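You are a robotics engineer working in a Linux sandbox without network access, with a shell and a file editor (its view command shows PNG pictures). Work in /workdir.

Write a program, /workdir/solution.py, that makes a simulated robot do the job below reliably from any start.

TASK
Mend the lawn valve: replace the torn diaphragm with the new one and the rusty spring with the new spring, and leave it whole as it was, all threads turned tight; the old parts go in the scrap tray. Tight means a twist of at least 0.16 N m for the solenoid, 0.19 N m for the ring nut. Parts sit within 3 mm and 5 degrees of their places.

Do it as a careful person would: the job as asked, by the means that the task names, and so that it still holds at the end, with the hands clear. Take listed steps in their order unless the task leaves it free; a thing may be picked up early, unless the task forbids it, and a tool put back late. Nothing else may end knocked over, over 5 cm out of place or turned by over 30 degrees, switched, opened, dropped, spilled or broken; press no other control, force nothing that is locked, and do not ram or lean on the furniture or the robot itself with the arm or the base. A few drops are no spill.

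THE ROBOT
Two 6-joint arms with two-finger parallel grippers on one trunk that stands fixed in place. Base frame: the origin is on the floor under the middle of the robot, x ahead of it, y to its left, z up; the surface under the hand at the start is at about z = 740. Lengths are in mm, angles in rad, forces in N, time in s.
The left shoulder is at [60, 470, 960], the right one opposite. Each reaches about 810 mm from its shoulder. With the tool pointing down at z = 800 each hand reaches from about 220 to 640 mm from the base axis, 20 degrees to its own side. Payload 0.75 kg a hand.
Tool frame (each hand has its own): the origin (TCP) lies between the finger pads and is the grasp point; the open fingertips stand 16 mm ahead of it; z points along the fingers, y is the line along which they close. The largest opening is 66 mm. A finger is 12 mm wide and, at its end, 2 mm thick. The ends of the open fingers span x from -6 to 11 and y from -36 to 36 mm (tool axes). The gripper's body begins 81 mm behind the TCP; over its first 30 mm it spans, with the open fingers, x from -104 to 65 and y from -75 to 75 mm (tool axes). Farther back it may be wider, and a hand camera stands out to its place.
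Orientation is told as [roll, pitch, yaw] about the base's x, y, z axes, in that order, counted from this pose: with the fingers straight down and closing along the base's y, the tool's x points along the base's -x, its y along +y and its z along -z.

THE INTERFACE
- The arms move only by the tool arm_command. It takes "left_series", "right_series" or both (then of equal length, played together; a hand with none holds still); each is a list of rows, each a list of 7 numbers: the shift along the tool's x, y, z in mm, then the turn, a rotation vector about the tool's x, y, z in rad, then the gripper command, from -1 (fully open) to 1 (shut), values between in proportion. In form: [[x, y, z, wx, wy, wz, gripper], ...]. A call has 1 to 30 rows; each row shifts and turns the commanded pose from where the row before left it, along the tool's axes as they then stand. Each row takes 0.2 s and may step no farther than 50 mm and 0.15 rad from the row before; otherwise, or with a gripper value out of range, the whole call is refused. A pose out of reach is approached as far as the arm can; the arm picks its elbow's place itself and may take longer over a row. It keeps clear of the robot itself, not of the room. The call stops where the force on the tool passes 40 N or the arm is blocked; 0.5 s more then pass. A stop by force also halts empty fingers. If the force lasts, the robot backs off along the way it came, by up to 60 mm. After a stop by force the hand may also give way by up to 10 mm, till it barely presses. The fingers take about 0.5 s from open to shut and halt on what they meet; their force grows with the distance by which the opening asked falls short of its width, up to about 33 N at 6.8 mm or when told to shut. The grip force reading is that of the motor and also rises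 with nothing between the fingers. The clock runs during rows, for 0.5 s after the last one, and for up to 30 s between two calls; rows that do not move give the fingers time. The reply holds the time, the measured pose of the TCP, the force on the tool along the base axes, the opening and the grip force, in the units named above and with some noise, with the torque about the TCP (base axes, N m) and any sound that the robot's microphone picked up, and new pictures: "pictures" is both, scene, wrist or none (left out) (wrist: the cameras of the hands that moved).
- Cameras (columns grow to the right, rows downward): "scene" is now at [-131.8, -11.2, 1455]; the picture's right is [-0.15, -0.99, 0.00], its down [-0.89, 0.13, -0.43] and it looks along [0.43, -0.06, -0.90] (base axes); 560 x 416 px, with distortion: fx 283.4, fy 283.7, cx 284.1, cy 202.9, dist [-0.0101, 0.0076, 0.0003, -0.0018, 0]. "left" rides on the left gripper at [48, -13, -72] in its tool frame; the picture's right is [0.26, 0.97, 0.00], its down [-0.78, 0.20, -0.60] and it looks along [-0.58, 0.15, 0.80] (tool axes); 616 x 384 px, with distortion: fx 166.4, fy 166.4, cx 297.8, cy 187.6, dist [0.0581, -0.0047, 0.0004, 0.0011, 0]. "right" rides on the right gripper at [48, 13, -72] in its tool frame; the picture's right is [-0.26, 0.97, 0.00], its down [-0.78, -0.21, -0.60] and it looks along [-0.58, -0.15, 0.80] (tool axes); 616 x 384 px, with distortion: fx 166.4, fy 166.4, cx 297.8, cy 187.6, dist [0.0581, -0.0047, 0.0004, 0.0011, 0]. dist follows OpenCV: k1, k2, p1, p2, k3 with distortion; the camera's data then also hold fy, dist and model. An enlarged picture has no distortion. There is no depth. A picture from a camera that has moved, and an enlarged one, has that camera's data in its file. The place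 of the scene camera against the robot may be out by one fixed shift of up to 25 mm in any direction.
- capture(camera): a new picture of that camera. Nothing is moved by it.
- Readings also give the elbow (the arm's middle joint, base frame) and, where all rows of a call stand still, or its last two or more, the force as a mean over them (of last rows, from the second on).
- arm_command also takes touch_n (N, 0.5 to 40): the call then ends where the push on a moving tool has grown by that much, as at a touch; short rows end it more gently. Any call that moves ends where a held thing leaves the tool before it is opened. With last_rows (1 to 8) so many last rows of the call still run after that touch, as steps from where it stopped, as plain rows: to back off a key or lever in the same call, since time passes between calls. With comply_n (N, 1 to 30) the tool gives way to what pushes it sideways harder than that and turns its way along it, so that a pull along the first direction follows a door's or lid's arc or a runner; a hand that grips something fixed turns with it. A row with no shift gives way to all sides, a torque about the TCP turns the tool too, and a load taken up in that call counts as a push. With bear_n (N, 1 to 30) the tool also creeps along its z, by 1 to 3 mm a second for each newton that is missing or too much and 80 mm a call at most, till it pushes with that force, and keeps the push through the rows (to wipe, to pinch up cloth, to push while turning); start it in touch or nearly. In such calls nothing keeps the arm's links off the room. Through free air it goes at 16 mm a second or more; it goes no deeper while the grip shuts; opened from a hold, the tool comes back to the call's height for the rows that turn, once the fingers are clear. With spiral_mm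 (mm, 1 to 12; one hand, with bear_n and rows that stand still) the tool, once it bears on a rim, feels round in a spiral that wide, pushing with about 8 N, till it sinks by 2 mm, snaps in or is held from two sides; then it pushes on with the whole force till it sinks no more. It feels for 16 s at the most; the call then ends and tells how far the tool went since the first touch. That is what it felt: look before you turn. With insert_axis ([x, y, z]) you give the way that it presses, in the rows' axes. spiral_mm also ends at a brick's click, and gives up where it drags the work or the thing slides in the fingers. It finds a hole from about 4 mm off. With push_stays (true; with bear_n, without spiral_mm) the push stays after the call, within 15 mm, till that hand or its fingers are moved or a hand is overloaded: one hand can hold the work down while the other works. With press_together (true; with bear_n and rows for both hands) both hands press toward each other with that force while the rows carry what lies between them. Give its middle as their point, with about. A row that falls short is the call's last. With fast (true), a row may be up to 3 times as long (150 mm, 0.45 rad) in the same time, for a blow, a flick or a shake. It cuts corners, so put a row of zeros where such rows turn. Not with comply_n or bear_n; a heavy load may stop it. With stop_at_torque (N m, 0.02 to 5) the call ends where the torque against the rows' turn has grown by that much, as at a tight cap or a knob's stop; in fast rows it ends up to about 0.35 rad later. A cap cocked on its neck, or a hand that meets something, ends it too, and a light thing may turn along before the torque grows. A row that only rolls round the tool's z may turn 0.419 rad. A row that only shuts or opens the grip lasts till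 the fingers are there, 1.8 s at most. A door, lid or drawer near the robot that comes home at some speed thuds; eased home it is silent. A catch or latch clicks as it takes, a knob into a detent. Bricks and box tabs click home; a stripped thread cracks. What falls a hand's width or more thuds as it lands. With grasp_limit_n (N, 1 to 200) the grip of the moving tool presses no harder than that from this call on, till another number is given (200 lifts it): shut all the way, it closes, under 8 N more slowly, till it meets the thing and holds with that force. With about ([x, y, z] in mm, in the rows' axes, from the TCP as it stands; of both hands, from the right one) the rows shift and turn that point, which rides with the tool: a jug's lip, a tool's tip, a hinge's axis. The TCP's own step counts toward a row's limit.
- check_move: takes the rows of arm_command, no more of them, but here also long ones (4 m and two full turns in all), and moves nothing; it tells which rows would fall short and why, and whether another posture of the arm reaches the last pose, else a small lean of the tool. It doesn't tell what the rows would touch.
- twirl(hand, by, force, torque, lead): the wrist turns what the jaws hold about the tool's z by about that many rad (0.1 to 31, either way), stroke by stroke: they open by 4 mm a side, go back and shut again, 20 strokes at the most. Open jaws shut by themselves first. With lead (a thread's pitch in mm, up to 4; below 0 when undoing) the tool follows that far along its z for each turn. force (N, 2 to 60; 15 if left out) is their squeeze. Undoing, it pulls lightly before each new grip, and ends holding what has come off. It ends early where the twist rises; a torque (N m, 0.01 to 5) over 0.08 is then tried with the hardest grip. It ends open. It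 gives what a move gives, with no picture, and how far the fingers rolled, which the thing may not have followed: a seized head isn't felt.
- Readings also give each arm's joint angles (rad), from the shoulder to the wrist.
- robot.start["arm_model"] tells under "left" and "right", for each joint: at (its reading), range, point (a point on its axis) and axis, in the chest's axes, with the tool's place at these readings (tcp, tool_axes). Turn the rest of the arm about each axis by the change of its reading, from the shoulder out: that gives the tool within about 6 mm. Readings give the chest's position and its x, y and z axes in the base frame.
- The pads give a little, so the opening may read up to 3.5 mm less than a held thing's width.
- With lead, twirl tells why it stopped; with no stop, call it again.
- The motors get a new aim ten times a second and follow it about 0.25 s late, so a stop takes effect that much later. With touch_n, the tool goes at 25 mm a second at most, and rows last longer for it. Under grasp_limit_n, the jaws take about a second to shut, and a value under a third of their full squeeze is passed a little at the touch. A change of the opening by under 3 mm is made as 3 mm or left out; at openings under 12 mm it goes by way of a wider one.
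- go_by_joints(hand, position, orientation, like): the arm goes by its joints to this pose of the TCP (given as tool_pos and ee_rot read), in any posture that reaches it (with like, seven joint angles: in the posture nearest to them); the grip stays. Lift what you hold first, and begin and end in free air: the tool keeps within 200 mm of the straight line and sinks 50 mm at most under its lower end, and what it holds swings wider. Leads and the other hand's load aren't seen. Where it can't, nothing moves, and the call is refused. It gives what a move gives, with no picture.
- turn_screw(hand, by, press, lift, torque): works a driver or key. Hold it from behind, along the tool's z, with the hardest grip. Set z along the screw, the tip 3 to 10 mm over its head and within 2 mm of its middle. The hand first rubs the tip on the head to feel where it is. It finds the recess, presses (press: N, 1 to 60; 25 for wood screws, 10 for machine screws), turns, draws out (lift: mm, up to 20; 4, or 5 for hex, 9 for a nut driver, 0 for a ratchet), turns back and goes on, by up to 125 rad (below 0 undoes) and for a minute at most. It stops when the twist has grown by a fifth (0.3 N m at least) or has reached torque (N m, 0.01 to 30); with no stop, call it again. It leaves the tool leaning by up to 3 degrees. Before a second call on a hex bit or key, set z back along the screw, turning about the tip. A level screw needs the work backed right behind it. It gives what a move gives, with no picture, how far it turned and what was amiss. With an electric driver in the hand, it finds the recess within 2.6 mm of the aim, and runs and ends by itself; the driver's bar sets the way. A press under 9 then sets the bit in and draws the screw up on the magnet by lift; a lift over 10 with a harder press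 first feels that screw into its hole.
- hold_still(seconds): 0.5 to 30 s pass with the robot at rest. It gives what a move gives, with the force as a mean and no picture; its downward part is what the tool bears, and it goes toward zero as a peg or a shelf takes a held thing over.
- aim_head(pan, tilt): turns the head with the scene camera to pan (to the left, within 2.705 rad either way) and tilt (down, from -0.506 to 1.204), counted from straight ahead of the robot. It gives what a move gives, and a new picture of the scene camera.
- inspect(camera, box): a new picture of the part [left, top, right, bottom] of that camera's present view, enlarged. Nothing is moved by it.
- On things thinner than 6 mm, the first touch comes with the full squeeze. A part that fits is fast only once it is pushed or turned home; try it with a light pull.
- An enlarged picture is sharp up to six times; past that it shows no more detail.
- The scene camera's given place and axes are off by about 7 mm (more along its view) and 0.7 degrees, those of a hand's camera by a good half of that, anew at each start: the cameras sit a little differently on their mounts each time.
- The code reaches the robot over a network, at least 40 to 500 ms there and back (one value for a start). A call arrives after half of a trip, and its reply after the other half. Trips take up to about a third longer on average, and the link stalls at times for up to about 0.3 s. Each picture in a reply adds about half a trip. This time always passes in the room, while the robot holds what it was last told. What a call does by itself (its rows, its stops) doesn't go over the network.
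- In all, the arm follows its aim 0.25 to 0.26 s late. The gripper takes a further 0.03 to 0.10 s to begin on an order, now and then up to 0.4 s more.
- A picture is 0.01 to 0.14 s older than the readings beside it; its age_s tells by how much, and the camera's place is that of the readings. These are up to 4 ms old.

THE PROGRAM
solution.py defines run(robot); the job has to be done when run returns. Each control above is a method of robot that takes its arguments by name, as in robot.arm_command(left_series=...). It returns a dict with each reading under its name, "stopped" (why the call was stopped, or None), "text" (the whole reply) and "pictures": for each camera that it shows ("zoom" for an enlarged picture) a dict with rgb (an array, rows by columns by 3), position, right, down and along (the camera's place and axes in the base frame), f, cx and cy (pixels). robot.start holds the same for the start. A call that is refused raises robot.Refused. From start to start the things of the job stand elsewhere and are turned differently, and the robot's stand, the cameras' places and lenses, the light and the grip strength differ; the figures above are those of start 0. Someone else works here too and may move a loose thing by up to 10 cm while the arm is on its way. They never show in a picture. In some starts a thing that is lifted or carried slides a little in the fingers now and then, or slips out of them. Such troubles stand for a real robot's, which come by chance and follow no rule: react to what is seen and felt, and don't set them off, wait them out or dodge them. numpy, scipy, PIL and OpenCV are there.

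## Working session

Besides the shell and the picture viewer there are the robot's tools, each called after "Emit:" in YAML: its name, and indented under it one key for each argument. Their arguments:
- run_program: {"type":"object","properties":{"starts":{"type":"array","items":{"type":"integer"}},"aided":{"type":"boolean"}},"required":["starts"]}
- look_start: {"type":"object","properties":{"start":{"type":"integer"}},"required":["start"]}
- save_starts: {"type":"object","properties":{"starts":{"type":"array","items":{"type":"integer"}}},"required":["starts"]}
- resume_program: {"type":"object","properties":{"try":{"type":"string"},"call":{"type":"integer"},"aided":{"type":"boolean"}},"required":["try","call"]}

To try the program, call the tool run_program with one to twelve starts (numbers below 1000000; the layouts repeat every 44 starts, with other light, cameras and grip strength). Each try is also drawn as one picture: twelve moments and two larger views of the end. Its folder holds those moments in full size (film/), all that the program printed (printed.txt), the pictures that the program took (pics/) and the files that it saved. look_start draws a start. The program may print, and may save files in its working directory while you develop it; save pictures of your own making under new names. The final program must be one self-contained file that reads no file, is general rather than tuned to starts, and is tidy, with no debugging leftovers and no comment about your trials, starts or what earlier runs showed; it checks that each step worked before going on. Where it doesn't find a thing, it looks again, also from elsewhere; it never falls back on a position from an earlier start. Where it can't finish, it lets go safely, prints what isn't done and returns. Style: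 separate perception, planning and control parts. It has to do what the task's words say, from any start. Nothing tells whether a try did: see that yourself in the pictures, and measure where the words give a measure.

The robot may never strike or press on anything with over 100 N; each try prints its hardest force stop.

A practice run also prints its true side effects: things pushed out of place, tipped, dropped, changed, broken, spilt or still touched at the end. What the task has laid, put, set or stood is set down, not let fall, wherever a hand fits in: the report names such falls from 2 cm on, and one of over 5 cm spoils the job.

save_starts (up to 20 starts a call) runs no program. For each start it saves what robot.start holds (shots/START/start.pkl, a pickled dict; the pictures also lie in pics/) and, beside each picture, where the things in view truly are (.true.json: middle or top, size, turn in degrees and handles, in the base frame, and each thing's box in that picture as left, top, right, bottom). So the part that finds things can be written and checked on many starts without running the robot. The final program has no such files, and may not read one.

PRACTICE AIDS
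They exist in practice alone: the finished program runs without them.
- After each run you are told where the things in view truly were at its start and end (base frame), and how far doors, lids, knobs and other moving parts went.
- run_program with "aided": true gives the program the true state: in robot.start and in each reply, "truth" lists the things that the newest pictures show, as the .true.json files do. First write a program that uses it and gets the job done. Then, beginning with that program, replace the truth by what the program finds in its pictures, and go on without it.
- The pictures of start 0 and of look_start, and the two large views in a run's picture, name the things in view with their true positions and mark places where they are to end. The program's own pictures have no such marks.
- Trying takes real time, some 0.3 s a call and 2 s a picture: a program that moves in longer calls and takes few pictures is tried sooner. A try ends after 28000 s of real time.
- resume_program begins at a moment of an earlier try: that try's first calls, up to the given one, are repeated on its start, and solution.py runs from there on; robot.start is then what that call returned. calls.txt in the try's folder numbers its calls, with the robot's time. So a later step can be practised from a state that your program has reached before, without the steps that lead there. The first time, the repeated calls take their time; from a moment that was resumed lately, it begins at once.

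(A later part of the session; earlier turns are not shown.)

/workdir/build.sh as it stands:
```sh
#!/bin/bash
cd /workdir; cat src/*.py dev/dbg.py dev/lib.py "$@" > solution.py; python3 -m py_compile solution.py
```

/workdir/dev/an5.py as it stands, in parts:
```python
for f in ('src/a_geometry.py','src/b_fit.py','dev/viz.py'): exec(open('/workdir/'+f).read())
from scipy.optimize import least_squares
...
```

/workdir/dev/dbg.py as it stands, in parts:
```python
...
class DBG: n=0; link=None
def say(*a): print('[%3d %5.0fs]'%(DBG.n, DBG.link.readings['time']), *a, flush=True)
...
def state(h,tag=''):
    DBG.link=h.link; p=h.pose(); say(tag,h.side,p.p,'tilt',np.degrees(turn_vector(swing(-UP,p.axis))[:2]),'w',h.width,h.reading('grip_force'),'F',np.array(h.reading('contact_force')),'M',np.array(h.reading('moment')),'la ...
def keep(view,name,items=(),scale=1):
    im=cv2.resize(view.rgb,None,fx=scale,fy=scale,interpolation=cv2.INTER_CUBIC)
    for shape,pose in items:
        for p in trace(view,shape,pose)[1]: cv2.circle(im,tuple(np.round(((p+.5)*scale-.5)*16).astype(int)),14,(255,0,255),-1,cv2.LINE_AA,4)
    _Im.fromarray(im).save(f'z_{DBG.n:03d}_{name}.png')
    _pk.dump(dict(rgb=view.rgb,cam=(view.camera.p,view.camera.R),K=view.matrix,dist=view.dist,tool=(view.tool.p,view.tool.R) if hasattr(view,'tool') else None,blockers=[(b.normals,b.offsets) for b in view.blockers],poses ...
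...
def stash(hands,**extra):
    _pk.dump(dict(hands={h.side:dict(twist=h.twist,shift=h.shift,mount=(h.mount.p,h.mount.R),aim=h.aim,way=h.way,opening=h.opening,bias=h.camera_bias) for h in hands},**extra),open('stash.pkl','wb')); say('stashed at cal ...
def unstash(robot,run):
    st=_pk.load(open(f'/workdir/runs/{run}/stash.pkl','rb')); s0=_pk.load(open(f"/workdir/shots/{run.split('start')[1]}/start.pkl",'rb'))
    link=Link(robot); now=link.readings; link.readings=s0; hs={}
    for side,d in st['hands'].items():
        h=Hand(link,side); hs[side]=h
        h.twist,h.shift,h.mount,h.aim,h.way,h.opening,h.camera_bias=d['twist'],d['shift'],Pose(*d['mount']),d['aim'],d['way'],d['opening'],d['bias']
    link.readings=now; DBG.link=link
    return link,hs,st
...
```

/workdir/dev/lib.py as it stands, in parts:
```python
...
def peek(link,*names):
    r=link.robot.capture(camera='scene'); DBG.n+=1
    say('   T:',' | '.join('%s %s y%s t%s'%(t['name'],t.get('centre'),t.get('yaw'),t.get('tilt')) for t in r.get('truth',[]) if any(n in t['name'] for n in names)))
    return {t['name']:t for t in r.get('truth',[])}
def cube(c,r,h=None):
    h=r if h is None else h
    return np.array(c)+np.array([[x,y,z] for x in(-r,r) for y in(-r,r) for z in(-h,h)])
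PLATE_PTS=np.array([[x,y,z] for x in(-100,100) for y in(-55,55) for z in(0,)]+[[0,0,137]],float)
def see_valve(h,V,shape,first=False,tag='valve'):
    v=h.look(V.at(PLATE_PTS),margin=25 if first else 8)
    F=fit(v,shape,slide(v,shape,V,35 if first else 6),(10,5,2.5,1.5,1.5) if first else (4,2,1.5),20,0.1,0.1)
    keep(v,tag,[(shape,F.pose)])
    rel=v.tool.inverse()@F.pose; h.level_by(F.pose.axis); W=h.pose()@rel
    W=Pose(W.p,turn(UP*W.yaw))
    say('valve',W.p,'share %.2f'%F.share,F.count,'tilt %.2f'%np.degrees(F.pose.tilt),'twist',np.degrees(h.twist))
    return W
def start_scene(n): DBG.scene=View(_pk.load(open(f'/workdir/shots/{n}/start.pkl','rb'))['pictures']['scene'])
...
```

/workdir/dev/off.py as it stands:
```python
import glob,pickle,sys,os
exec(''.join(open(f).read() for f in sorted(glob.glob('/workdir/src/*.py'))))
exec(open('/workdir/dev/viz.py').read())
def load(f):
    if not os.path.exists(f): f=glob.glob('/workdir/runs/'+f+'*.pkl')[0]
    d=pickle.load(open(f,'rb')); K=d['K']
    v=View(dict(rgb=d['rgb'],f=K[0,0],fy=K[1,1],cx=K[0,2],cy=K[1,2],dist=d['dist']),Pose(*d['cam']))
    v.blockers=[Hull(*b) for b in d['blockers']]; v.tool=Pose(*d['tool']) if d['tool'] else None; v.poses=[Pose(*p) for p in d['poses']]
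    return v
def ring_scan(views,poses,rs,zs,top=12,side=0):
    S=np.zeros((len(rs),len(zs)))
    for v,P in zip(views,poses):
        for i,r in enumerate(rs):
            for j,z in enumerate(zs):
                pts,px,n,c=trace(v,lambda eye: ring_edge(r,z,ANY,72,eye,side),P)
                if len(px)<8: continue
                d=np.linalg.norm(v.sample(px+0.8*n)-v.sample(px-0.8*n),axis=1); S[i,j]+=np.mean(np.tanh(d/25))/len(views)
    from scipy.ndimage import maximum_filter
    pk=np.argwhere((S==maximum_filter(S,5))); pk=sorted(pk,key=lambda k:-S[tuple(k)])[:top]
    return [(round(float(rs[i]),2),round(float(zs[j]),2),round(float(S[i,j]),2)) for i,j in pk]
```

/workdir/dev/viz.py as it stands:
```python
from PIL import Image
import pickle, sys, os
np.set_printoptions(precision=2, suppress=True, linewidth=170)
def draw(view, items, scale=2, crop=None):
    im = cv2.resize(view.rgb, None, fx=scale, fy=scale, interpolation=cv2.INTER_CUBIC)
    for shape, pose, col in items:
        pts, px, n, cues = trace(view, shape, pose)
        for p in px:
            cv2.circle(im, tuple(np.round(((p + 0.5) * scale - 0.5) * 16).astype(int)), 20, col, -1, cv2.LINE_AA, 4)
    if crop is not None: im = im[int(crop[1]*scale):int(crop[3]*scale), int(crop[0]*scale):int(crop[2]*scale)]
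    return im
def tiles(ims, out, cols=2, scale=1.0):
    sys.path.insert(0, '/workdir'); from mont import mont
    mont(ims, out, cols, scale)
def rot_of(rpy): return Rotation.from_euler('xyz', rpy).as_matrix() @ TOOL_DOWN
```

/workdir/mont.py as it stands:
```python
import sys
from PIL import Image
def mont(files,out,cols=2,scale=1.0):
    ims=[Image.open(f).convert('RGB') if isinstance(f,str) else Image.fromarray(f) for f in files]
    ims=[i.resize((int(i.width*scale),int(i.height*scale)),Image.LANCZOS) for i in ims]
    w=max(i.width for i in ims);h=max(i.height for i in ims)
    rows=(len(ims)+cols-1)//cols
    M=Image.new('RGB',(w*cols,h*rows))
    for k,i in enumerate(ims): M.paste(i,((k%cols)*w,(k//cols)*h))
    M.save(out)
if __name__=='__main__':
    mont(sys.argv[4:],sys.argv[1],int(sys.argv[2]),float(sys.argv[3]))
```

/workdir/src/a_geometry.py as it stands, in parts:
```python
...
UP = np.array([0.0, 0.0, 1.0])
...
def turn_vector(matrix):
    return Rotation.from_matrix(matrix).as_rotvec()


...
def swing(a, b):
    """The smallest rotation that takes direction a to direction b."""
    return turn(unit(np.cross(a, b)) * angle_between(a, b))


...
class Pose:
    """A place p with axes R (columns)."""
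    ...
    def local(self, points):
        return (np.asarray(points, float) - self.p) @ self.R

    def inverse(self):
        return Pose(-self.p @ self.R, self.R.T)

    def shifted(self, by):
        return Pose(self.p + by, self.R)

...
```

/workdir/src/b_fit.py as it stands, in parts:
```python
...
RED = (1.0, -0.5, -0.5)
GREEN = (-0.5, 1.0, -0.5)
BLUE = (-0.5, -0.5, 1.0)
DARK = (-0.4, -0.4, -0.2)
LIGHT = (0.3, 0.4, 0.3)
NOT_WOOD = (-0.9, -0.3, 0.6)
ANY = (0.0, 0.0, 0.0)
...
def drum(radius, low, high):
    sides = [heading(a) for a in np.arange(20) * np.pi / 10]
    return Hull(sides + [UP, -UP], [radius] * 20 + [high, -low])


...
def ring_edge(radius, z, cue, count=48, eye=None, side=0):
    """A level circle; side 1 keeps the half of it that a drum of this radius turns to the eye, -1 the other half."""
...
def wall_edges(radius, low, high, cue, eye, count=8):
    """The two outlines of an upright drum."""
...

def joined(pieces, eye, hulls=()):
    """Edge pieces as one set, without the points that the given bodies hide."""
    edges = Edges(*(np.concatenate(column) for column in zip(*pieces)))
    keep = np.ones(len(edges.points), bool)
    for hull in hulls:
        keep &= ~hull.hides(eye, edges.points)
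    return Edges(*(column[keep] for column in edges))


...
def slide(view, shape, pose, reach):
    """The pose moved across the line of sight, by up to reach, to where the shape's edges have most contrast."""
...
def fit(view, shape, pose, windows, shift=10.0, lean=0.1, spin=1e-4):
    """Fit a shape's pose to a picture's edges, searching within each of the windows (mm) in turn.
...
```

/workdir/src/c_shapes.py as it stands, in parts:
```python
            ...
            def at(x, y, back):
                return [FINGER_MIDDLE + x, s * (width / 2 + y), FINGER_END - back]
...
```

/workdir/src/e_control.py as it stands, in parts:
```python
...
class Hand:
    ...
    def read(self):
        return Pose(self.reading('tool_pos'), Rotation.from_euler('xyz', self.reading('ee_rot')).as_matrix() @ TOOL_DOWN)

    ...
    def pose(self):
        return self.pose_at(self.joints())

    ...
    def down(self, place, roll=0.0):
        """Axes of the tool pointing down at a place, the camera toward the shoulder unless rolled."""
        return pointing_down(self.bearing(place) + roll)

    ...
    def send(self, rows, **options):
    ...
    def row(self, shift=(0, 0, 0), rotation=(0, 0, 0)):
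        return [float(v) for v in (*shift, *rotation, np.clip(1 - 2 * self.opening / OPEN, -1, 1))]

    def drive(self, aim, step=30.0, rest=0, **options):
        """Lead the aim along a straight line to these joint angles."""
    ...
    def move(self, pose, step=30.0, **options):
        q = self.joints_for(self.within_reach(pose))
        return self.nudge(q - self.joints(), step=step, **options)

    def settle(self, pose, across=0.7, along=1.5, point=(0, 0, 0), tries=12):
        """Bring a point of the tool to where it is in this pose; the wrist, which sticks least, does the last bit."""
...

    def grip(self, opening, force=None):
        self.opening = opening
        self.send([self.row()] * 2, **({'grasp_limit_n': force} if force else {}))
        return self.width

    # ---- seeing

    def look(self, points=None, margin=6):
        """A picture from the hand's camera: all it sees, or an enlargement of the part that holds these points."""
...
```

View /workdir/view/a.png

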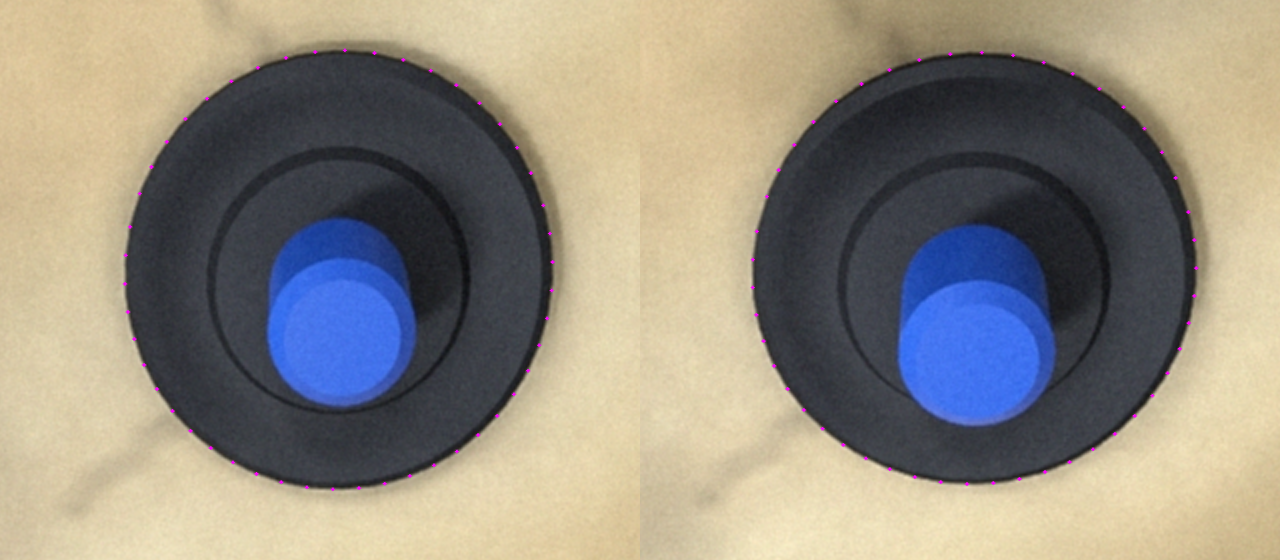

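```bash
cd /workdir && cat > dev/an8.py <<'EOF'
exec(open('/workdir/dev/off.py').read())
def prep(files,shape,guess,lean=0.003,zs=3):
    vs=[load(f) for f in files]; ps=[]
    for v in vs:
        P=Pose(guess); F=fit(v,shape,slide(v,shape,P,12),(3,1.5,0.8,0.5),(10,10,zs),lean); ps.append(F.pose); print('  ',F.pose.p,F.share)
    return vs,ps
ims=[]
# mouth and everything that stands in it, from the plate's pose
for tag,fs,vf,rs,zs in (('mouth',['016_start0/z_074'],'016_start0/z_073',np.arange(5,29,.2),np.arange(55,75,.5)),
                 ('rusty',['015_start0/z_056'],'015_start0/z_055',np.arange(5,12,.2),np.arange(60,90,.5)),
                 ('bonnet',['014_start0/z_061'],'014_start0/z_060',np.arange(7,27,.2),np.arange(66,140,.5))):
    vs=[load(f) for f in fs]; w=load(vf); P=vs[0].camera@(w.camera.inverse()@w.poses[0])
    for s in (0,1,-1): print(tag,s,ring_scan(vs,[P],rs,zs,8,s))
nut=lambda eye: joined([ring_edge(20.5,20,ANY,48)],eye)
vs,ps=prep(['014_start0/z_050','014_start0/z_052'],nut,[405,85,738],zs=.01)
for s in (0,1,-1): print('nut',s,ring_scan(vs,ps,np.arange(18,32,.2),np.arange(-1,22,.5),7,s))
ims+=[draw(v,[(nut,p,(255,0,255))],1.5,(100,20,520,380)) for v,p in zip(vs[:1],ps)]
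spr=lambda eye: joined([ring_edge(9.7,22,LIGHT,48)],eye)
for f,c in (('016_start0/z_084',(200,100,420,300)),('016_start0/z_028',(200,100,420,300)),('016_start0/z_074',(170,60,450,320)),('015_start0/z_036',(150,80,350,260)),('014_start0/z_061',(200,60,420,300))):
    v=load(f); ims.append(draw(v,[],630/(c[2]-c[0]),c))
tiles(ims,'view/a.png',3,0.8)
EOF
python3 dev/an8.py
```

```text
mouth 0 [(7.8, 58.0, 0.82), (22.4, 66.0, 0.81), (24.0, 68.0, 0.74), (25.0, 66.5, 0.73), (10.0, 58.0, 0.73), (23.2, 64.5, 0.71), (23.2, 70.0, 0.69), (25.8, 60.0, 0.65)]
mouth 1 [(7.8, 57.5, 0.83), (22.6, 66.5, 0.78), (21.8, 62.5, 0.76), (10.0, 57.5, 0.73), (24.4, 70.0, 0.71), (23.8, 67.0, 0.69), (21.6, 56.0, 0.69), (25.0, 73.5, 0.69)]
mouth -1 [(25.2, 66.0, 0.87), (22.4, 66.5, 0.84), (7.8, 58.0, 0.81), (25.6, 62.5, 0.78), (25.6, 60.0, 0.78), (24.2, 67.5, 0.77), (10.0, 58.0, 0.73), (21.8, 73.0, 0.69)]
rusty 0 [(5.6, 77.5, 0.86), (8.4, 85.5, 0.76), (6.8, 76.5, 0.68), (6.6, 79.5, 0.67), (9.2, 83.5, 0.64), (7.4, 82.0, 0.61), (7.4, 74.0, 0.59), (10.2, 67.0, 0.59)]
rusty 1 [(7.8, 83.5, 0.88), (5.4, 77.0, 0.81), (9.4, 84.0, 0.6), (9.8, 85.5, 0.59), (6.0, 74.5, 0.59), (6.8, 76.5, 0.58), (7.4, 78.5, 0.58), (9.8, 64.0, 0.56)]
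rusty -1 [(5.4, 78.0, 0.91), (7.2, 75.5, 0.78), (8.6, 85.0, 0.76), (7.8, 77.0, 0.72), (10.0, 67.5, 0.67), (5.8, 81.5, 0.66), (6.6, 89.5, 0.62), (10.0, 71.5, 0.59)]
bonnet 0 [(8.6, 133.5, 0.93), (13.6, 129.0, 0.77), (12.0, 132.0, 0.7), (25.2, 68.0, 0.68), (15.6, 125.5, 0.58), (19.8, 119.5, 0.52), (11.2, 129.5, 0.51), (18.8, 121.0, 0.51)]
bonnet 1 [(8.4, 131.5, 0.93), (8.8, 134.0, 0.89), (24.8, 66.0, 0.89), (25.6, 72.0, 0.88), (25.2, 69.0, 0.88), (24.8, 73.5, 0.65), (11.2, 139.0, 0.61), (17.0, 91.5, 0.6)]
bonnet -1 [(8.6, 134.0, 0.97), (13.8, 129.0, 0.96), (7.0, 139.0, 0.84), (12.0, 132.0, 0.8), (15.6, 125.5, 0.79), (18.8, 121.0, 0.67), (20.4, 117.5, 0.67), (20.0, 119.0, 0.67)]
   [404.69  85.85 737.5 ] 1.0
   [405.52  86.03 738.  ] 0.9791666666666666
nut 0 [(20.4, 19.5, 0.98), (28.8, 18.0, 0.73), (27.0, 20.0, 0.71), (19.6, 16.5, 0.64), (26.8, 6.0, 0.4), (27.8, 9.5, 0.38), (25.2, 1.0, 0.37)]
nut 1 [(20.2, 19.0, 0.99), (29.0, 18.5, 0.85), (26.8, 19.5, 0.74), (28.0, 10.0, 0.54), (27.0, 7.0, 0.5), (25.8, 3.0, 0.49), (25.8, 8.0, 0.39)]
nut -1 [(20.2, 20.0, 0.98), (26.8, 20.5, 0.72), (28.8, 18.0, 0.67), (20.6, 14.5, 0.6), (29.6, 1.0, 0.36), (26.8, 6.0, 0.36), (22.6, 6.0, 0.36)]
```

View /workdir/view/a.png

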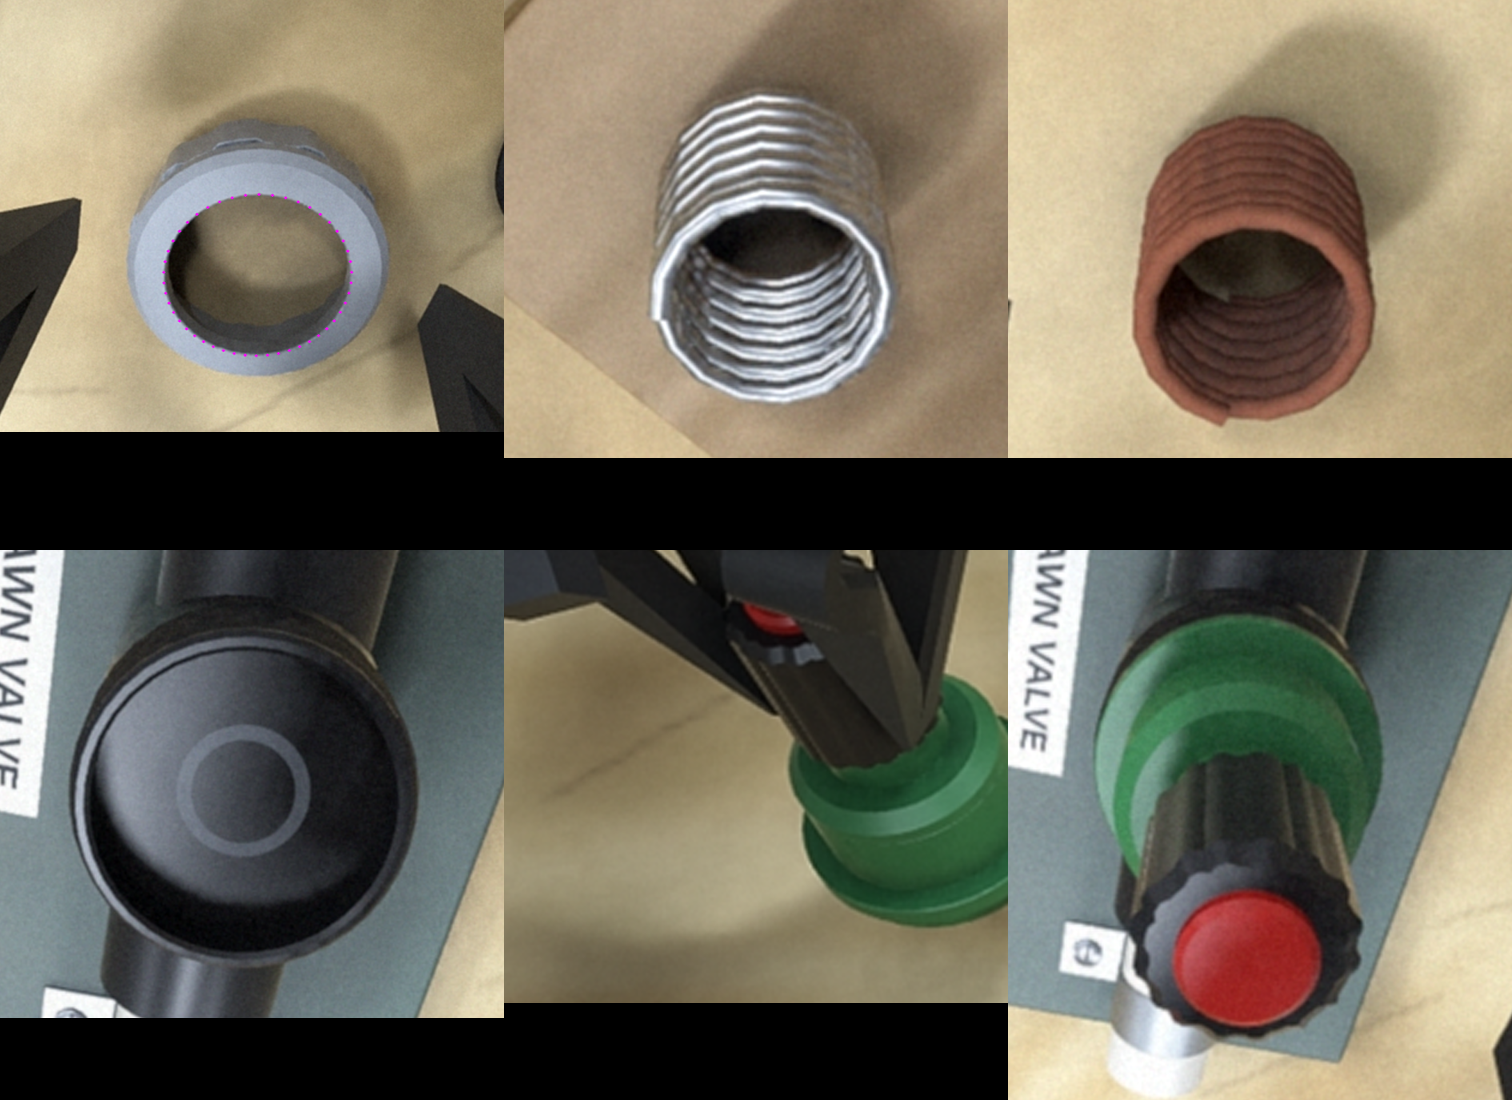

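```bash
cd /workdir && python3 - <<'EOF'
s=open('src/b_fit.py').read()
s=s.replace('''def joined(pieces''','''def drum_edges(radius, low, high, cue, eye, count=48):
    """The outline of an upright drum."""
    pieces = wall_edges(radius, low, high, cue, eye, count // 6)
    for z, end in ((low, -1), (high, 1)):
        ring = ring_edge(radius, z, cue, count, eye, -1 if end * (eye[2] - z) > 0 else 1)
        pieces.append(ring._replace(outward=ring.outward + end * UP))
    return pieces


def joined(pieces''')
open('src/b_fit.py','w').write(s)
s=open('src/c_shapes.py').read()
s+='''

def diaphragm_shape(stem):
    def shape(eye):
        disc = joined(drum_edges(22, 0.5, 2.5, DARK, eye, 64), eye, [drum(8, 4, 19)])
        return joined([disc] + drum_edges(7.1, 4, 17.5, stem, eye, 36), eye)
    return shape


def spring_shape(cue):
    def shape(eye):
        return joined(drum_edges(9.6, 1.5, 21.5, cue, eye) + [ring_edge(7.9, 21.5, DARK, 48, eye, 1)], eye)
    return shape


def bonnet_shape(eye):
    flange = joined(drum_edges(24.5, 6.5, 10, GREEN, eye, 72), eye, [drum(19.5, 10, 37), drum(15, 37, 69)])
    return joined([flange] + drum_edges(8.4, 70, 73, RED, eye, 36), eye)


def nut_shape(eye):
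    return joined([ring_edge(20.3, 20, ANY), ring_edge(29, 18, ANY, 64)], eye)
'''
open('src/c_shapes.py','w').write(s)
s=open('src/e_control.py').read()
s=s.replace('''    def grip(self, opening, force=None):
        self.opening = opening
        self.send([self.row()] * 2, **({'grasp_limit_n': force} if force else {}))
        return self.width
''','''    def grip(self, opening, force=None):
        """Move the fingers, with each joint's aim taken back to the middle of its slack, where it does not creep."""
        self.opening = opening
        aim, self.way = self.aim - self.way * self.SLACK / 2, np.zeros(6)
        self.drive(aim, rest=1, **({'grasp_limit_n': force} if force else {}))
        return self.width
''')
open('src/e_control.py','w').write(s)
EOF
cat >> dev/lib.py <<'EOF'
def see(h,shape,P,r,ht,tag,reach=8,shift=(8,8,2),lean=0.01):
    v=h.look(P.at(cube(UP*ht/2,r+reach/2,ht/2)),2)
    F=fit(v,shape,slide(v,shape,P,reach) if reach else P,(2.5,1.5,0.8),shift,lean); keep(v,tag,[(shape,F.pose)])
    say(tag,F.pose.p,'share %.2f'%F.share,F.count,'tilt',np.degrees(turn_vector(swing(UP,F.pose.axis))[:2]),'in tool',v.tool.local(F.pose.p))
    return F.pose,v
def orbit(h,V,z,tag,r=32,zs=(60,90)):
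    for ro in (-2.1,0,2.1):
        h.move(Pose(V.p+UP*z,h.down(V.p,ro)))
        v=h.look(V.at(PLATE_PTS),8); F=fit(v,valve_body,slide(v,valve_body,V,6),(4,2,1.5),20,0.1,0.1); keep(v,tag+'_w',[(valve_body,F.pose)])
        say(tag,ro,F.pose.p,'tilt',np.degrees(turn_vector(swing(UP,F.pose.axis))[:2]),F.share)
        keep(h.look(cube(V.p+UP*np.mean(zs),r,(zs[1]-zs[0])/2),2),tag+'_z',[(valve_body,F.pose)])
    h.move(Pose(V.p+UP*z,h.down(V.p)))
def take(h,shape,guess,r,ht,zg,op,force,name,hover=45):
    P=Pose(guess); h.opening=op; h.move(Pose(P.p+UP*150,h.down(P.p))); h.move(Pose(P.p+UP*(zg+hover),h.down(P.p)))
    P,v=see(h,shape,P,r,ht,name+'_t')
    for z in (zg+18,zg): n=DBG.n; h.settle(Pose(P.p+UP*z,h.down(P.p)),0.8,1.5); state(h,f'{DBG.n-n}')
    held=h.pose().inverse()@P; say('held before',held.p)
    h.grip(0,force); state(h,'gripped'); held=h.pose().inverse()@P; held.p[1]=0
    h.move(h.pose().shifted(UP*50))
    Q,v=see(h,shape,h.pose()@held,r,ht,name+'_held',0,(2,1,2),0.05); peek(h.link,name)
    return v.tool.inverse()@Q
def insert(h,held,V,seat,entry,name,press=4):
    def tool(z):
        R=h.down(V.p); R=swing(R@held.axis,UP)@R
        return Pose(V.p+UP*z-R@held.p,R)
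    h.move(h.pose().shifted(UP*max(0,V.p[2]+entry+35-(h.pose()@held).p[2]))); h.move(tool(entry+35)); V=see_valve(h,V,valve_body)
    n=DBG.n; h.settle(tool(entry+5),0.6,2,held.p); state(h,f'{DBG.n-n}'); say('part',(h.pose()@held).p-V.p); peek(h.link,name,'body'); keep(h.look(V.at(PLATE_PTS[:4]*.6+UP*20),8),name+'_low',[(valve_body,V)])
    for z in (entry-3,seat,seat-press):
        h.move(tool(z),step=10); state(h,f'to {z}'); say('part',(h.pose()@held).p-V.p); peek(h.link,name)
    return V
EOF
cat > dev/e10.py <<'EOF'
def run(robot):
    link,hs,st=unstash(robot,'016_start0'); h=hs['left']; V=Pose(*st['V']); start_scene(0)
    orbit(h,V,150,'empty',zs=(60,70))
    held=take(h,diaphragm_shape(BLUE),[430,160,738],22,19,21.5,30,15,'new dia')
    V=insert(h,held,V,60,70,'new dia'); h.grip(26); peek(link,'new dia'); h.move(h.pose().shifted(UP*30)); orbit(h,V,150,'dia',zs=(60,80))
    held=take(h,spring_shape(NOT_WOOD),[288,213,747],10,23,24,36,15,'new spr')
    V=insert(h,held,V,64,79,'new spr'); h.grip(32); peek(link,'new spr'); h.move(h.pose().shifted(UP*30)); orbit(h,V,150,'spr',zs=(60,88))
    held=take(h,bonnet_shape,[454,289,738],25,73,56,50,30,'bonnet',50)
    V=insert(h,held,V,64,87,'bonnet'); h.grip(50); peek(link,'bonnet'); h.move(h.pose().shifted(UP*50)); h.opening=66; orbit(h,V,180,'bon',zs=(66,137))
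    held=take(h,nut_shape,[405,86,738],30,20,19,66,30,'nut')
    stash(hs.values(),V=(V.p,V.R),held=(held.p,held.R))
EOF
./build.sh dev/e10.py; tail -1 runs/016_start0/calls.txt
```

```text
323 450.8 s arm_command
```

Emit:
resume_program:
  try: "016_start0"
  call: 323
  aided: true

```text
start 0: the program ran to its end; ended at 712 s after 173 calls; force stops 1, the hardest at 44 N; side effects: sv nut is still touched; picture: runs/017_start0/film.png
truly, at the start (base frame, mm): lawn valve body middle [305.0, -13.0, 775.0], turned -59.0 degrees; new diaphragm middle [427.0, 162.0, 750.0], turned 12.0 degrees; new spring middle [284.0, 215.0, 760.0], turned -118.0 degrees; valve bonnet middle [305.0, -13.0, 823.0], turned -59.0 degrees; solenoid middle [305.0, -13.0, 856.0], turned -59.0 degrees; ring nut middle [305.0, -13.0, 810.0], turned -59.0 degrees; scrap top [379.0, -317.0, 744.0], turned -100.0 degrees; scrap tray middle [379.0, -317.0, 754.0], turned -100.0 degrees; diffuser middle [210.0, -200.0, 752.0], turned -79.0 degrees; valve spares board middle [304.0, 281.0, 744.0], turned -77.0 degrees; leaflet middle [667.0, -93.0, 873.0], turned -90.0 degrees; diffuser middle [410.0, -520.0, 752.0], turned -4.0 degrees
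truly, at the end (base frame, mm): lawn valve body middle [302.0, -12.0, 775.0], turned -60.0 degrees; new diaphragm middle [302.0, -11.0, 810.0], turned -12.0 degrees; new spring middle [291.0, 4.0, 819.0], turned -132.0 degrees; valve bonnet middle [271.0, -165.0, 763.0], turned 115.0 degrees; solenoid middle [284.0, -135.0, 757.0], turned 115.0 degrees; ring nut middle [401.0, 89.0, 798.0], turned 65.0 degrees; torn diaphragm middle [230.0, 109.0, 750.0], turned -60.0 degrees; rusty spring middle [348.0, 149.0, 751.0], turned -49.0 degrees; scrap top [379.0, -317.0, 744.0], turned -100.0 degrees; valve spares board middle [305.0, 281.0, 744.0], turned -77.0 degrees; scrap tray middle [379.0, -317.0, 754.0], turned -100.0 degrees; diffuser middle [410.0, -520.0, 752.0], turned -4.0 degrees; leaflet middle [667.0, -93.0, 873.0], turned -90.0 degrees; diffuser middle [210.0, -200.0, 752.0], turned -79.0 degrees; carbon mini cartridge middle [530.0, -560.0, 783.0], turned 10.0 degrees
] M [ 0.03  0.1  -0.04] lag [  6 -13  -1 -10   3   9] q6 0.04
[119   633s] bonnet_held [450.88 290.61 787.07] share 1.00 113 tilt [-0.23  0.02] in tool [ 0.48  0.02 57.04]
[120   633s]    T: valve bonnet [448.0, 291.0, 808.0] y-22.0 t0
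[123   640s] valve [303.33 -14.18 737.85] share 0.77 87 tilt 0.70 twist [ 6.13 -0.15]
[135   655s] 12 left [304. -16. 887.] tilt [0.13 0.03] w 26.6 33.2 F [  6.6 -13.   -2.1] M [ 0.1  -0.06  0.01] lag [  5 -26  -5   5   4  -1] q6 0.04
[135   655s] part [ 0.45 -1.25 92.11]
[136   655s]    T: lawn valve body [302.0, -12.0, 775.0] y-60.0 t0 | valve bonnet [300.0, -12.0, 854.0] y-61.0 t1
[138   658s] to 84 left [303.  -15.6 882.6] tilt [-0.1   0.08] w 26.6 33.2 F [-1.   3.8  2.5] M [ 0.01 -0.03 -0.06] lag [ 4  2 -5  2  3  4] q6 0.04
[138   658s] part [-0.6  -1.09 87.71]
[139   658s]    T: valve bonnet [300.0, -12.0, 849.0] y-60.0 t1
[140   660s] to 64 left [307.9 -22.9 878.7] tilt [-2.29 -1.21] w 26.6 33.2 F [ 2.7 -5.5 12.9] M [0.12 0.3  0.1 ] lag [ 6 26 19 -2  6 -2] q6 0.04
[140   660s] part [  5.58 -10.56  83.85]
[141   660s]    T: valve bonnet [304.0, -18.0, 845.0] y-59.0 t4
[142   663s] to 60 left [308.4 -22.2 871.3] tilt [-2.33 -1.54] w 26.4 33.0 F [  5.5 -13.1  23.5] M [-0.11  0.32  0.06] lag [ 5 51 27  3 26  1] q6 0.05
[142   663s] part [ 6.41 -9.9  76.46]
[143   663s]    T: valve bonnet [301.0, -11.0, 841.0] y-53.0 t23
[144   665s] SOUND heard: thud
[145   665s]    T: valve bonnet [271.0, -165.0, 763.0] y115.0 t101
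[148   671s] bon -2.1 [301.18 -13.63 737.91] tilt [0.15 1.  ] 0.9607843137254902
[151   678s] bon 0 [303.88 -15.06 738.35] tilt [-0.3   0.78] 0.9690721649484536
[154   684s] bon 2.1 [304.03 -11.64 737.87] tilt [0.27 0.69] 1.0
[159   694s] nut_t [404.28  85.1  737.34] share 0.96 112 tilt [-0.08  0.22] in tool [-0.67 -2.18 64.34]
[167   704s] 8 left [404.8  85.1 775.2] tilt [ 0.78 -0.4 ] w 66.0 0.0 F [ 5.8 -5.7 -3.9] M [ 0.   -0.08 -0.05] lag [  6 -28  -1   2  14   2] q6 0.05
[169   707s] 2 left [404.3  84.8 755.3] tilt [-0.05  0.06] w 66.0 0.1 F [-2.1  2.5  2.4] M [ 0.05  0.08 -0.07] lag [  0  -5   1 -10   5   9] q6 0.03
[169   707s] held before [ 0.24  0.21 17.96]
[170   709s] gripped left [404.7  85.2 755.3] tilt [ 0.07 -0.07] w 58.3 32.6 F [-2.3  1.6 -0.7] M [-0.1  -0.02 -0.04] lag [  3 -16  -4  -4   8   2] q6 0.04
[172   711s] nut_held [403.64  87.05 784.81] share 0.97 112 tilt [0.22 0.32] in tool [ 0.01  0.04 17.97]
[173   711s]    T: ring nut [401.0, 89.0, 798.0] y65.0 t1
[173   711s] stashed at call 173
```

```bash
cd /workdir; sed 's/ M \[[^]]*\]//; s/ q6.*//; s/ left / /' runs/017_start0/printed.txt | cut -c1-150
```

```text
[  2   456s] empty -2.1 [303.07 -12.73 738.1 ] tilt [0.31 0.64] 0.9893617021276596
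[  5   462s] empty 0 [305.47 -14.4  737.83] tilt [-0.    0.06] 1.0
[  8   468s] empty 2.1 [305.39 -11.27 738.1 ] tilt [0.45 0.2 ] 1.0
[ 13   479s] new dia_t [429.76 160.36 736.76] share 1.00 132 tilt [-0.05 -0.29] in tool [ 0.31  0.67 69.37]
[ 20   489s] 7 [430.3 160.2 776.6] tilt [ 0.4  -0.09] w 29.9 0.0 F [-3.4  3.1  1.5] lag [  1  13   4 -13 -15   2]
[ 24   494s] 4 [429.  160.2 758. ] tilt [ 0.29 -0.37] w 30.1 0.7 F [-4.3  2.4  7.1] lag [ -4  20   9 -25 -29   4]
[ 24   494s] held before [-0.43  0.45 21.25]
[ 25   495s] gripped [429.3 158.3 758.5] tilt [ 0.17 -0.57] w 14.5 0.0 F [-4.7  3.7  0.9] lag [ -3   9   8 -21 -25   8]
[ 27   497s] new dia_held [432.39 159.67 782.89] share 0.82 60 tilt [-5.66  5.23] in tool [-1.25 -0.57 23.2 ]
[ 28   497s]    T: new diaphragm [428.0, 162.0, 797.0] y11.0 t0
[ 31   502s] valve [307.5  -19.51 740.2 ] share 0.86 69 tilt 0.25 twist [ 5.78 -0.05]
[ 33   506s] 2 [304.2 -19.6 838.7] tilt [ 3.13 -7.86] w 11.4 13.1 F [-2.2  4.6  1.1] lag [  5   9  21  -5 -18  -3]
[ 33   506s] part [-0.08 -0.19 75.49]
[ 34   506s]    T: lawn valve body [302.0, -12.0, 775.0] y-60.0 t0 | new diaphragm [300.0, -15.0, 828.0] y-11.0 t8
[ 36   509s] to 67 [305.5 -19.4 830.1] tilt [ 3.54 -8.13] w 11.4 13.6 F [ 0.4 -0.5  3. ] lag [  5   7  33  -5 -26  11]
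[ 36   509s] part [ 1.33  0.17 66.9 ]
[ 37   509s]    T: new diaphragm [302.0, -15.0, 820.0] y-11.0 t9
[ 38   511s] to 60 [305.3 -19.2 828.8] tilt [ 3.41 -7.95] w 11.4 13.7 F [-1.2  3.7  9.5] lag [  6  14  39   0 -39  13]
[ 38   511s] part [ 1.07  0.32 65.59]
[ 39   511s]    T: new diaphragm [301.0, -14.0, 819.0] y-11.0 t9
[ 40   512s] to 56 [304.4 -17.7 823.5] tilt [ 3.54 -7.93] w 11.7 14.4 F [-1.   4.8 12.6] lag [  7  24  34   1 -46   5]
[ 40   512s] part [ 0.17  1.87 60.29]
[ 41   512s]    T: new diaphragm [300.0, -12.0, 813.0] y-10.0 t12
[ 43   514s]    T: new diaphragm [303.0, -12.0, 809.0] y-10.0 t0
[ 46   521s] dia -2.1 [303.15 -14.45 739.93] tilt [ 1.66 -0.79] 0.9230769230769231
[ 49   528s] dia 0 [304.54 -14.06 737.99] tilt [-0.    0.54] 1.0
[ 52   534s] dia 2.1 [313.26 -26.1  737.36] tilt [0.82 0.1 ] 0.7717391304347826
[ 57   544s] new spr_t [291.83 211.94 735.3 ] share 0.78 86 tilt [-0.26 -0.79] in tool [-6.5   3.93 80.02]
[ 59   548s] 2 [291.9 212.7 776.7] tilt [-0.11 -0.  ] w 36.3 0.1 F [-0.6 -0.6  3.4] lag [ -1  20  13 -27 -21  16]
[ 63   553s] STOPPED arm_command stopped in row 1 (left hand): the force on the tool passed its limit at 44 N (the readings are from after the stop); 
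[ 63   553s] 4 [292.7 212.  763.4] tilt [-0.07 -0.37] w 36.5 1.2 F [-0.1 -0.8  2. ] lag [0 0 0 0 0 0]
[ 63   553s] held before [ 0.69 -0.8  28.09]
[ 64   556s] gripped [293.4 211.8 763.7] tilt [-0.29 -0.4 ] w 18.9 12.8 F [ 1.7 -1.4  1.6] lag [ 2  1  0 -4  2  7]
[ 66   557s] new spr_held [297.83 214.84 778.76] share 0.82 71 tilt [ 3.74 -7.79] in tool [-3.38  4.33 33.44]
[ 67   557s]    T: new spring [286.0, 219.0, 810.0] y-120.0 t0
[ 70   563s] valve [305.45 -12.86 735.58] share 0.99 74 tilt 0.58 twist [ 5.59 -0.6 ]
[ 78   574s] 8 [304.8 -11.4 853.1] tilt [-1.61  8.63] w 18.9 13.1 F [-5.6  8.3 -0.7] lag [ 0  1 -6  6 -2  0]
[ 78   574s] part [-0.32 -0.48 83.69]
[ 79   574s]    T: lawn valve body [302.0, -12.0, 775.0] y-60.0 t0 | new spring [299.0, -7.0, 855.0] y-134.0 t9
[ 81   576s] to 76 [305.4 -11.1 847. ] tilt [-1.7   8.51] w 18.9 13.0 F [ 1.1 -0.5  3. ] lag [ 1  3  4 -3 -4 -4]
[ 81   576s] part [ 0.34 -0.31 77.6 ]
[ 82   576s]    T: new spring [300.0, -6.0, 849.0] y-134.0 t9
[ 83   578s] to 64 [306.  -10.8 834.2] tilt [-1.54  8.08] w 18.9 13.2 F [ 0.8 -1.   1.6] lag [ 7  6  2  1 -1 -1]
[ 83   578s] part [ 1.19  0.07 64.8 ]
[ 84   578s]    T: new spring [300.0, -6.0, 835.0] y-134.0 t8
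[ 85   580s] to 60 [305.  -10.1 829.4] tilt [-1.11  8.45] w 18.9 12.8 F [-0.3  2.6  3.4] lag [ 7  4  6  9 -8  3]
[ 85   580s] part [-0.02  1.07 59.98]
[ 86   580s]    T: new spring [299.0, -5.0, 831.0] y-134.0 t9
[ 88   582s]    T: new spring [291.0, -1.0, 818.0] y-132.0 t70
[ 91   589s] spr -2.1 [303.37 -14.06 738.02] tilt [0.05 0.57] 1.0
[ 94   595s] spr 0 [306.2  -15.16 738.1 ] tilt [-0.32 -0.13] 1.0
[ 97   601s] spr 2.1 [305.65 -11.79 738.08] tilt [0.19 0.12] 1.0
[102   612s] bonnet_t [454.22 288.92 739.08] share 1.00 115 tilt [-0.25 -0.64] in tool [ -0.06   0.19 105.77]
[114   628s] 12 [454.2 289.5 812.3] tilt [0.13 0.44] w 49.9 0.2 F [-5.4  1.5  2.3] lag [  2  -3  -6 -13  -4   8]
[116   631s] 2 [454.7 289.  795.7] tilt [-0.05 -0.04] w 49.9 0.2 F [-2.   0.4  2. ] lag [  3  -2   4 -12   5   4]
[116   631s] held before [ 0.46 -0.24 56.62]
[117   632s] gripped [454.6 289.1 795.6] tilt [-0.05 -0.04] w 26.6 33.1 F [ 2.6 -0.6 -0.1] lag [  6 -13  -1 -10   3   9]
[119   633s] bonnet_held [450.88 290.61 787.07] share 1.00 113 tilt [-0.23  0.02] in tool [ 0.48  0.02 57.04]
[120   633s]    T: valve bonnet [448.0, 291.0, 808.0] y-22.0 t0
[123   640s] valve [303.33 -14.18 737.85] share 0.77 87 tilt 0.70 twist [ 6.13 -0.15]
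[135   655s] 12 [304. -16. 887.] tilt [0.13 0.03] w 26.6 33.2 F [  6.6 -13.   -2.1] lag [  5 -26  -5   5   4  -1]
[135   655s] part [ 0.45 -1.25 92.11]
[136   655s]    T: lawn valve body [302.0, -12.0, 775.0] y-60.0 t0 | valve bonnet [300.0, -12.0, 854.0] y-61.0 t1
[138   658s] to 84 [303.  -15.6 882.6] tilt [-0.1   0.08] w 26.6 33.2 F [-1.   3.8  2.5] lag [ 4  2 -5  2  3  4]
[138   658s] part [-0.6  -1.09 87.71]
[139   658s]    T: valve bonnet [300.0, -12.0, 849.0] y-60.0 t1
[140   660s] to 64 [307.9 -22.9 878.7] tilt [-2.29 -1.21] w 26.6 33.2 F [ 2.7 -5.5 12.9] lag [ 6 26 19 -2  6 -2]
[140   660s] part [  5.58 -10.56  83.85]
[141   660s]    T: valve bonnet [304.0, -18.0, 845.0] y-59.0 t4
[142   663s] to 60 [308.4 -22.2 871.3] tilt [-2.33 -1.54] w 26.4 33.0 F [  5.5 -13.1  23.5] lag [ 5 51 27  3 26  1]
[142   663s] part [ 6.41 -9.9  76.46]
[143   663s]    T: valve bonnet [301.0, -11.0, 841.0] y-53.0 t23
[144   665s] SOUND heard: thud
[145   665s]    T: valve bonnet [271.0, -165.0, 763.0] y115.0 t101
[148   671s] bon -2.1 [301.18 -13.63 737.91] tilt [0.15 1.  ] 0.9607843137254902
[151   678s] bon 0 [303.88 -15.06 738.35] tilt [-0.3   0.78] 0.9690721649484536
[154   684s] bon 2.1 [304.03 -11.64 737.87] tilt [0.27 0.69] 1.0
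[159   694s] nut_t [404.28  85.1  737.34] share 0.96 112 tilt [-0.08  0.22] in tool [-0.67 -2.18 64.34]
[167   704s] 8 [404.8  85.1 775.2] tilt [ 0.78 -0.4 ] w 66.0 0.0 F [ 5.8 -5.7 -3.9] lag [  6 -28  -1   2  14   2]
[169   707s] 2 [404.3  84.8 755.3] tilt [-0.05  0.06] w 66.0 0.1 F [-2.1  2.5  2.4] lag [  0  -5   1 -10   5   9]
[169   707s] held before [ 0.24  0.21 17.96]
[170   709s] gripped [404.7  85.2 755.3] tilt [ 0.07 -0.07] w 58.3 32.6 F [-2.3  1.6 -0.7] lag [  3 -16  -4  -4   8   2]
[172   711s] nut_held [403.64  87.05 784.81] share 0.97 112 tilt [0.22 0.32] in tool [ 0.01  0.04 17.97]
[173   711s]    T: ring nut [401.0, 89.0, 798.0] y65.0 t1
[173   711s] stashed at call 173
```

```bash
cd /workdir/runs/017_start0; python3 ../../mont.py ../../view/a.png 3 0.85 z_027*.png z_031*.png z_035*.png z_057*.png z_066*.png z_070*.png z_119*.png z_123*.png z_172*.png
```

```text
(no output)
```

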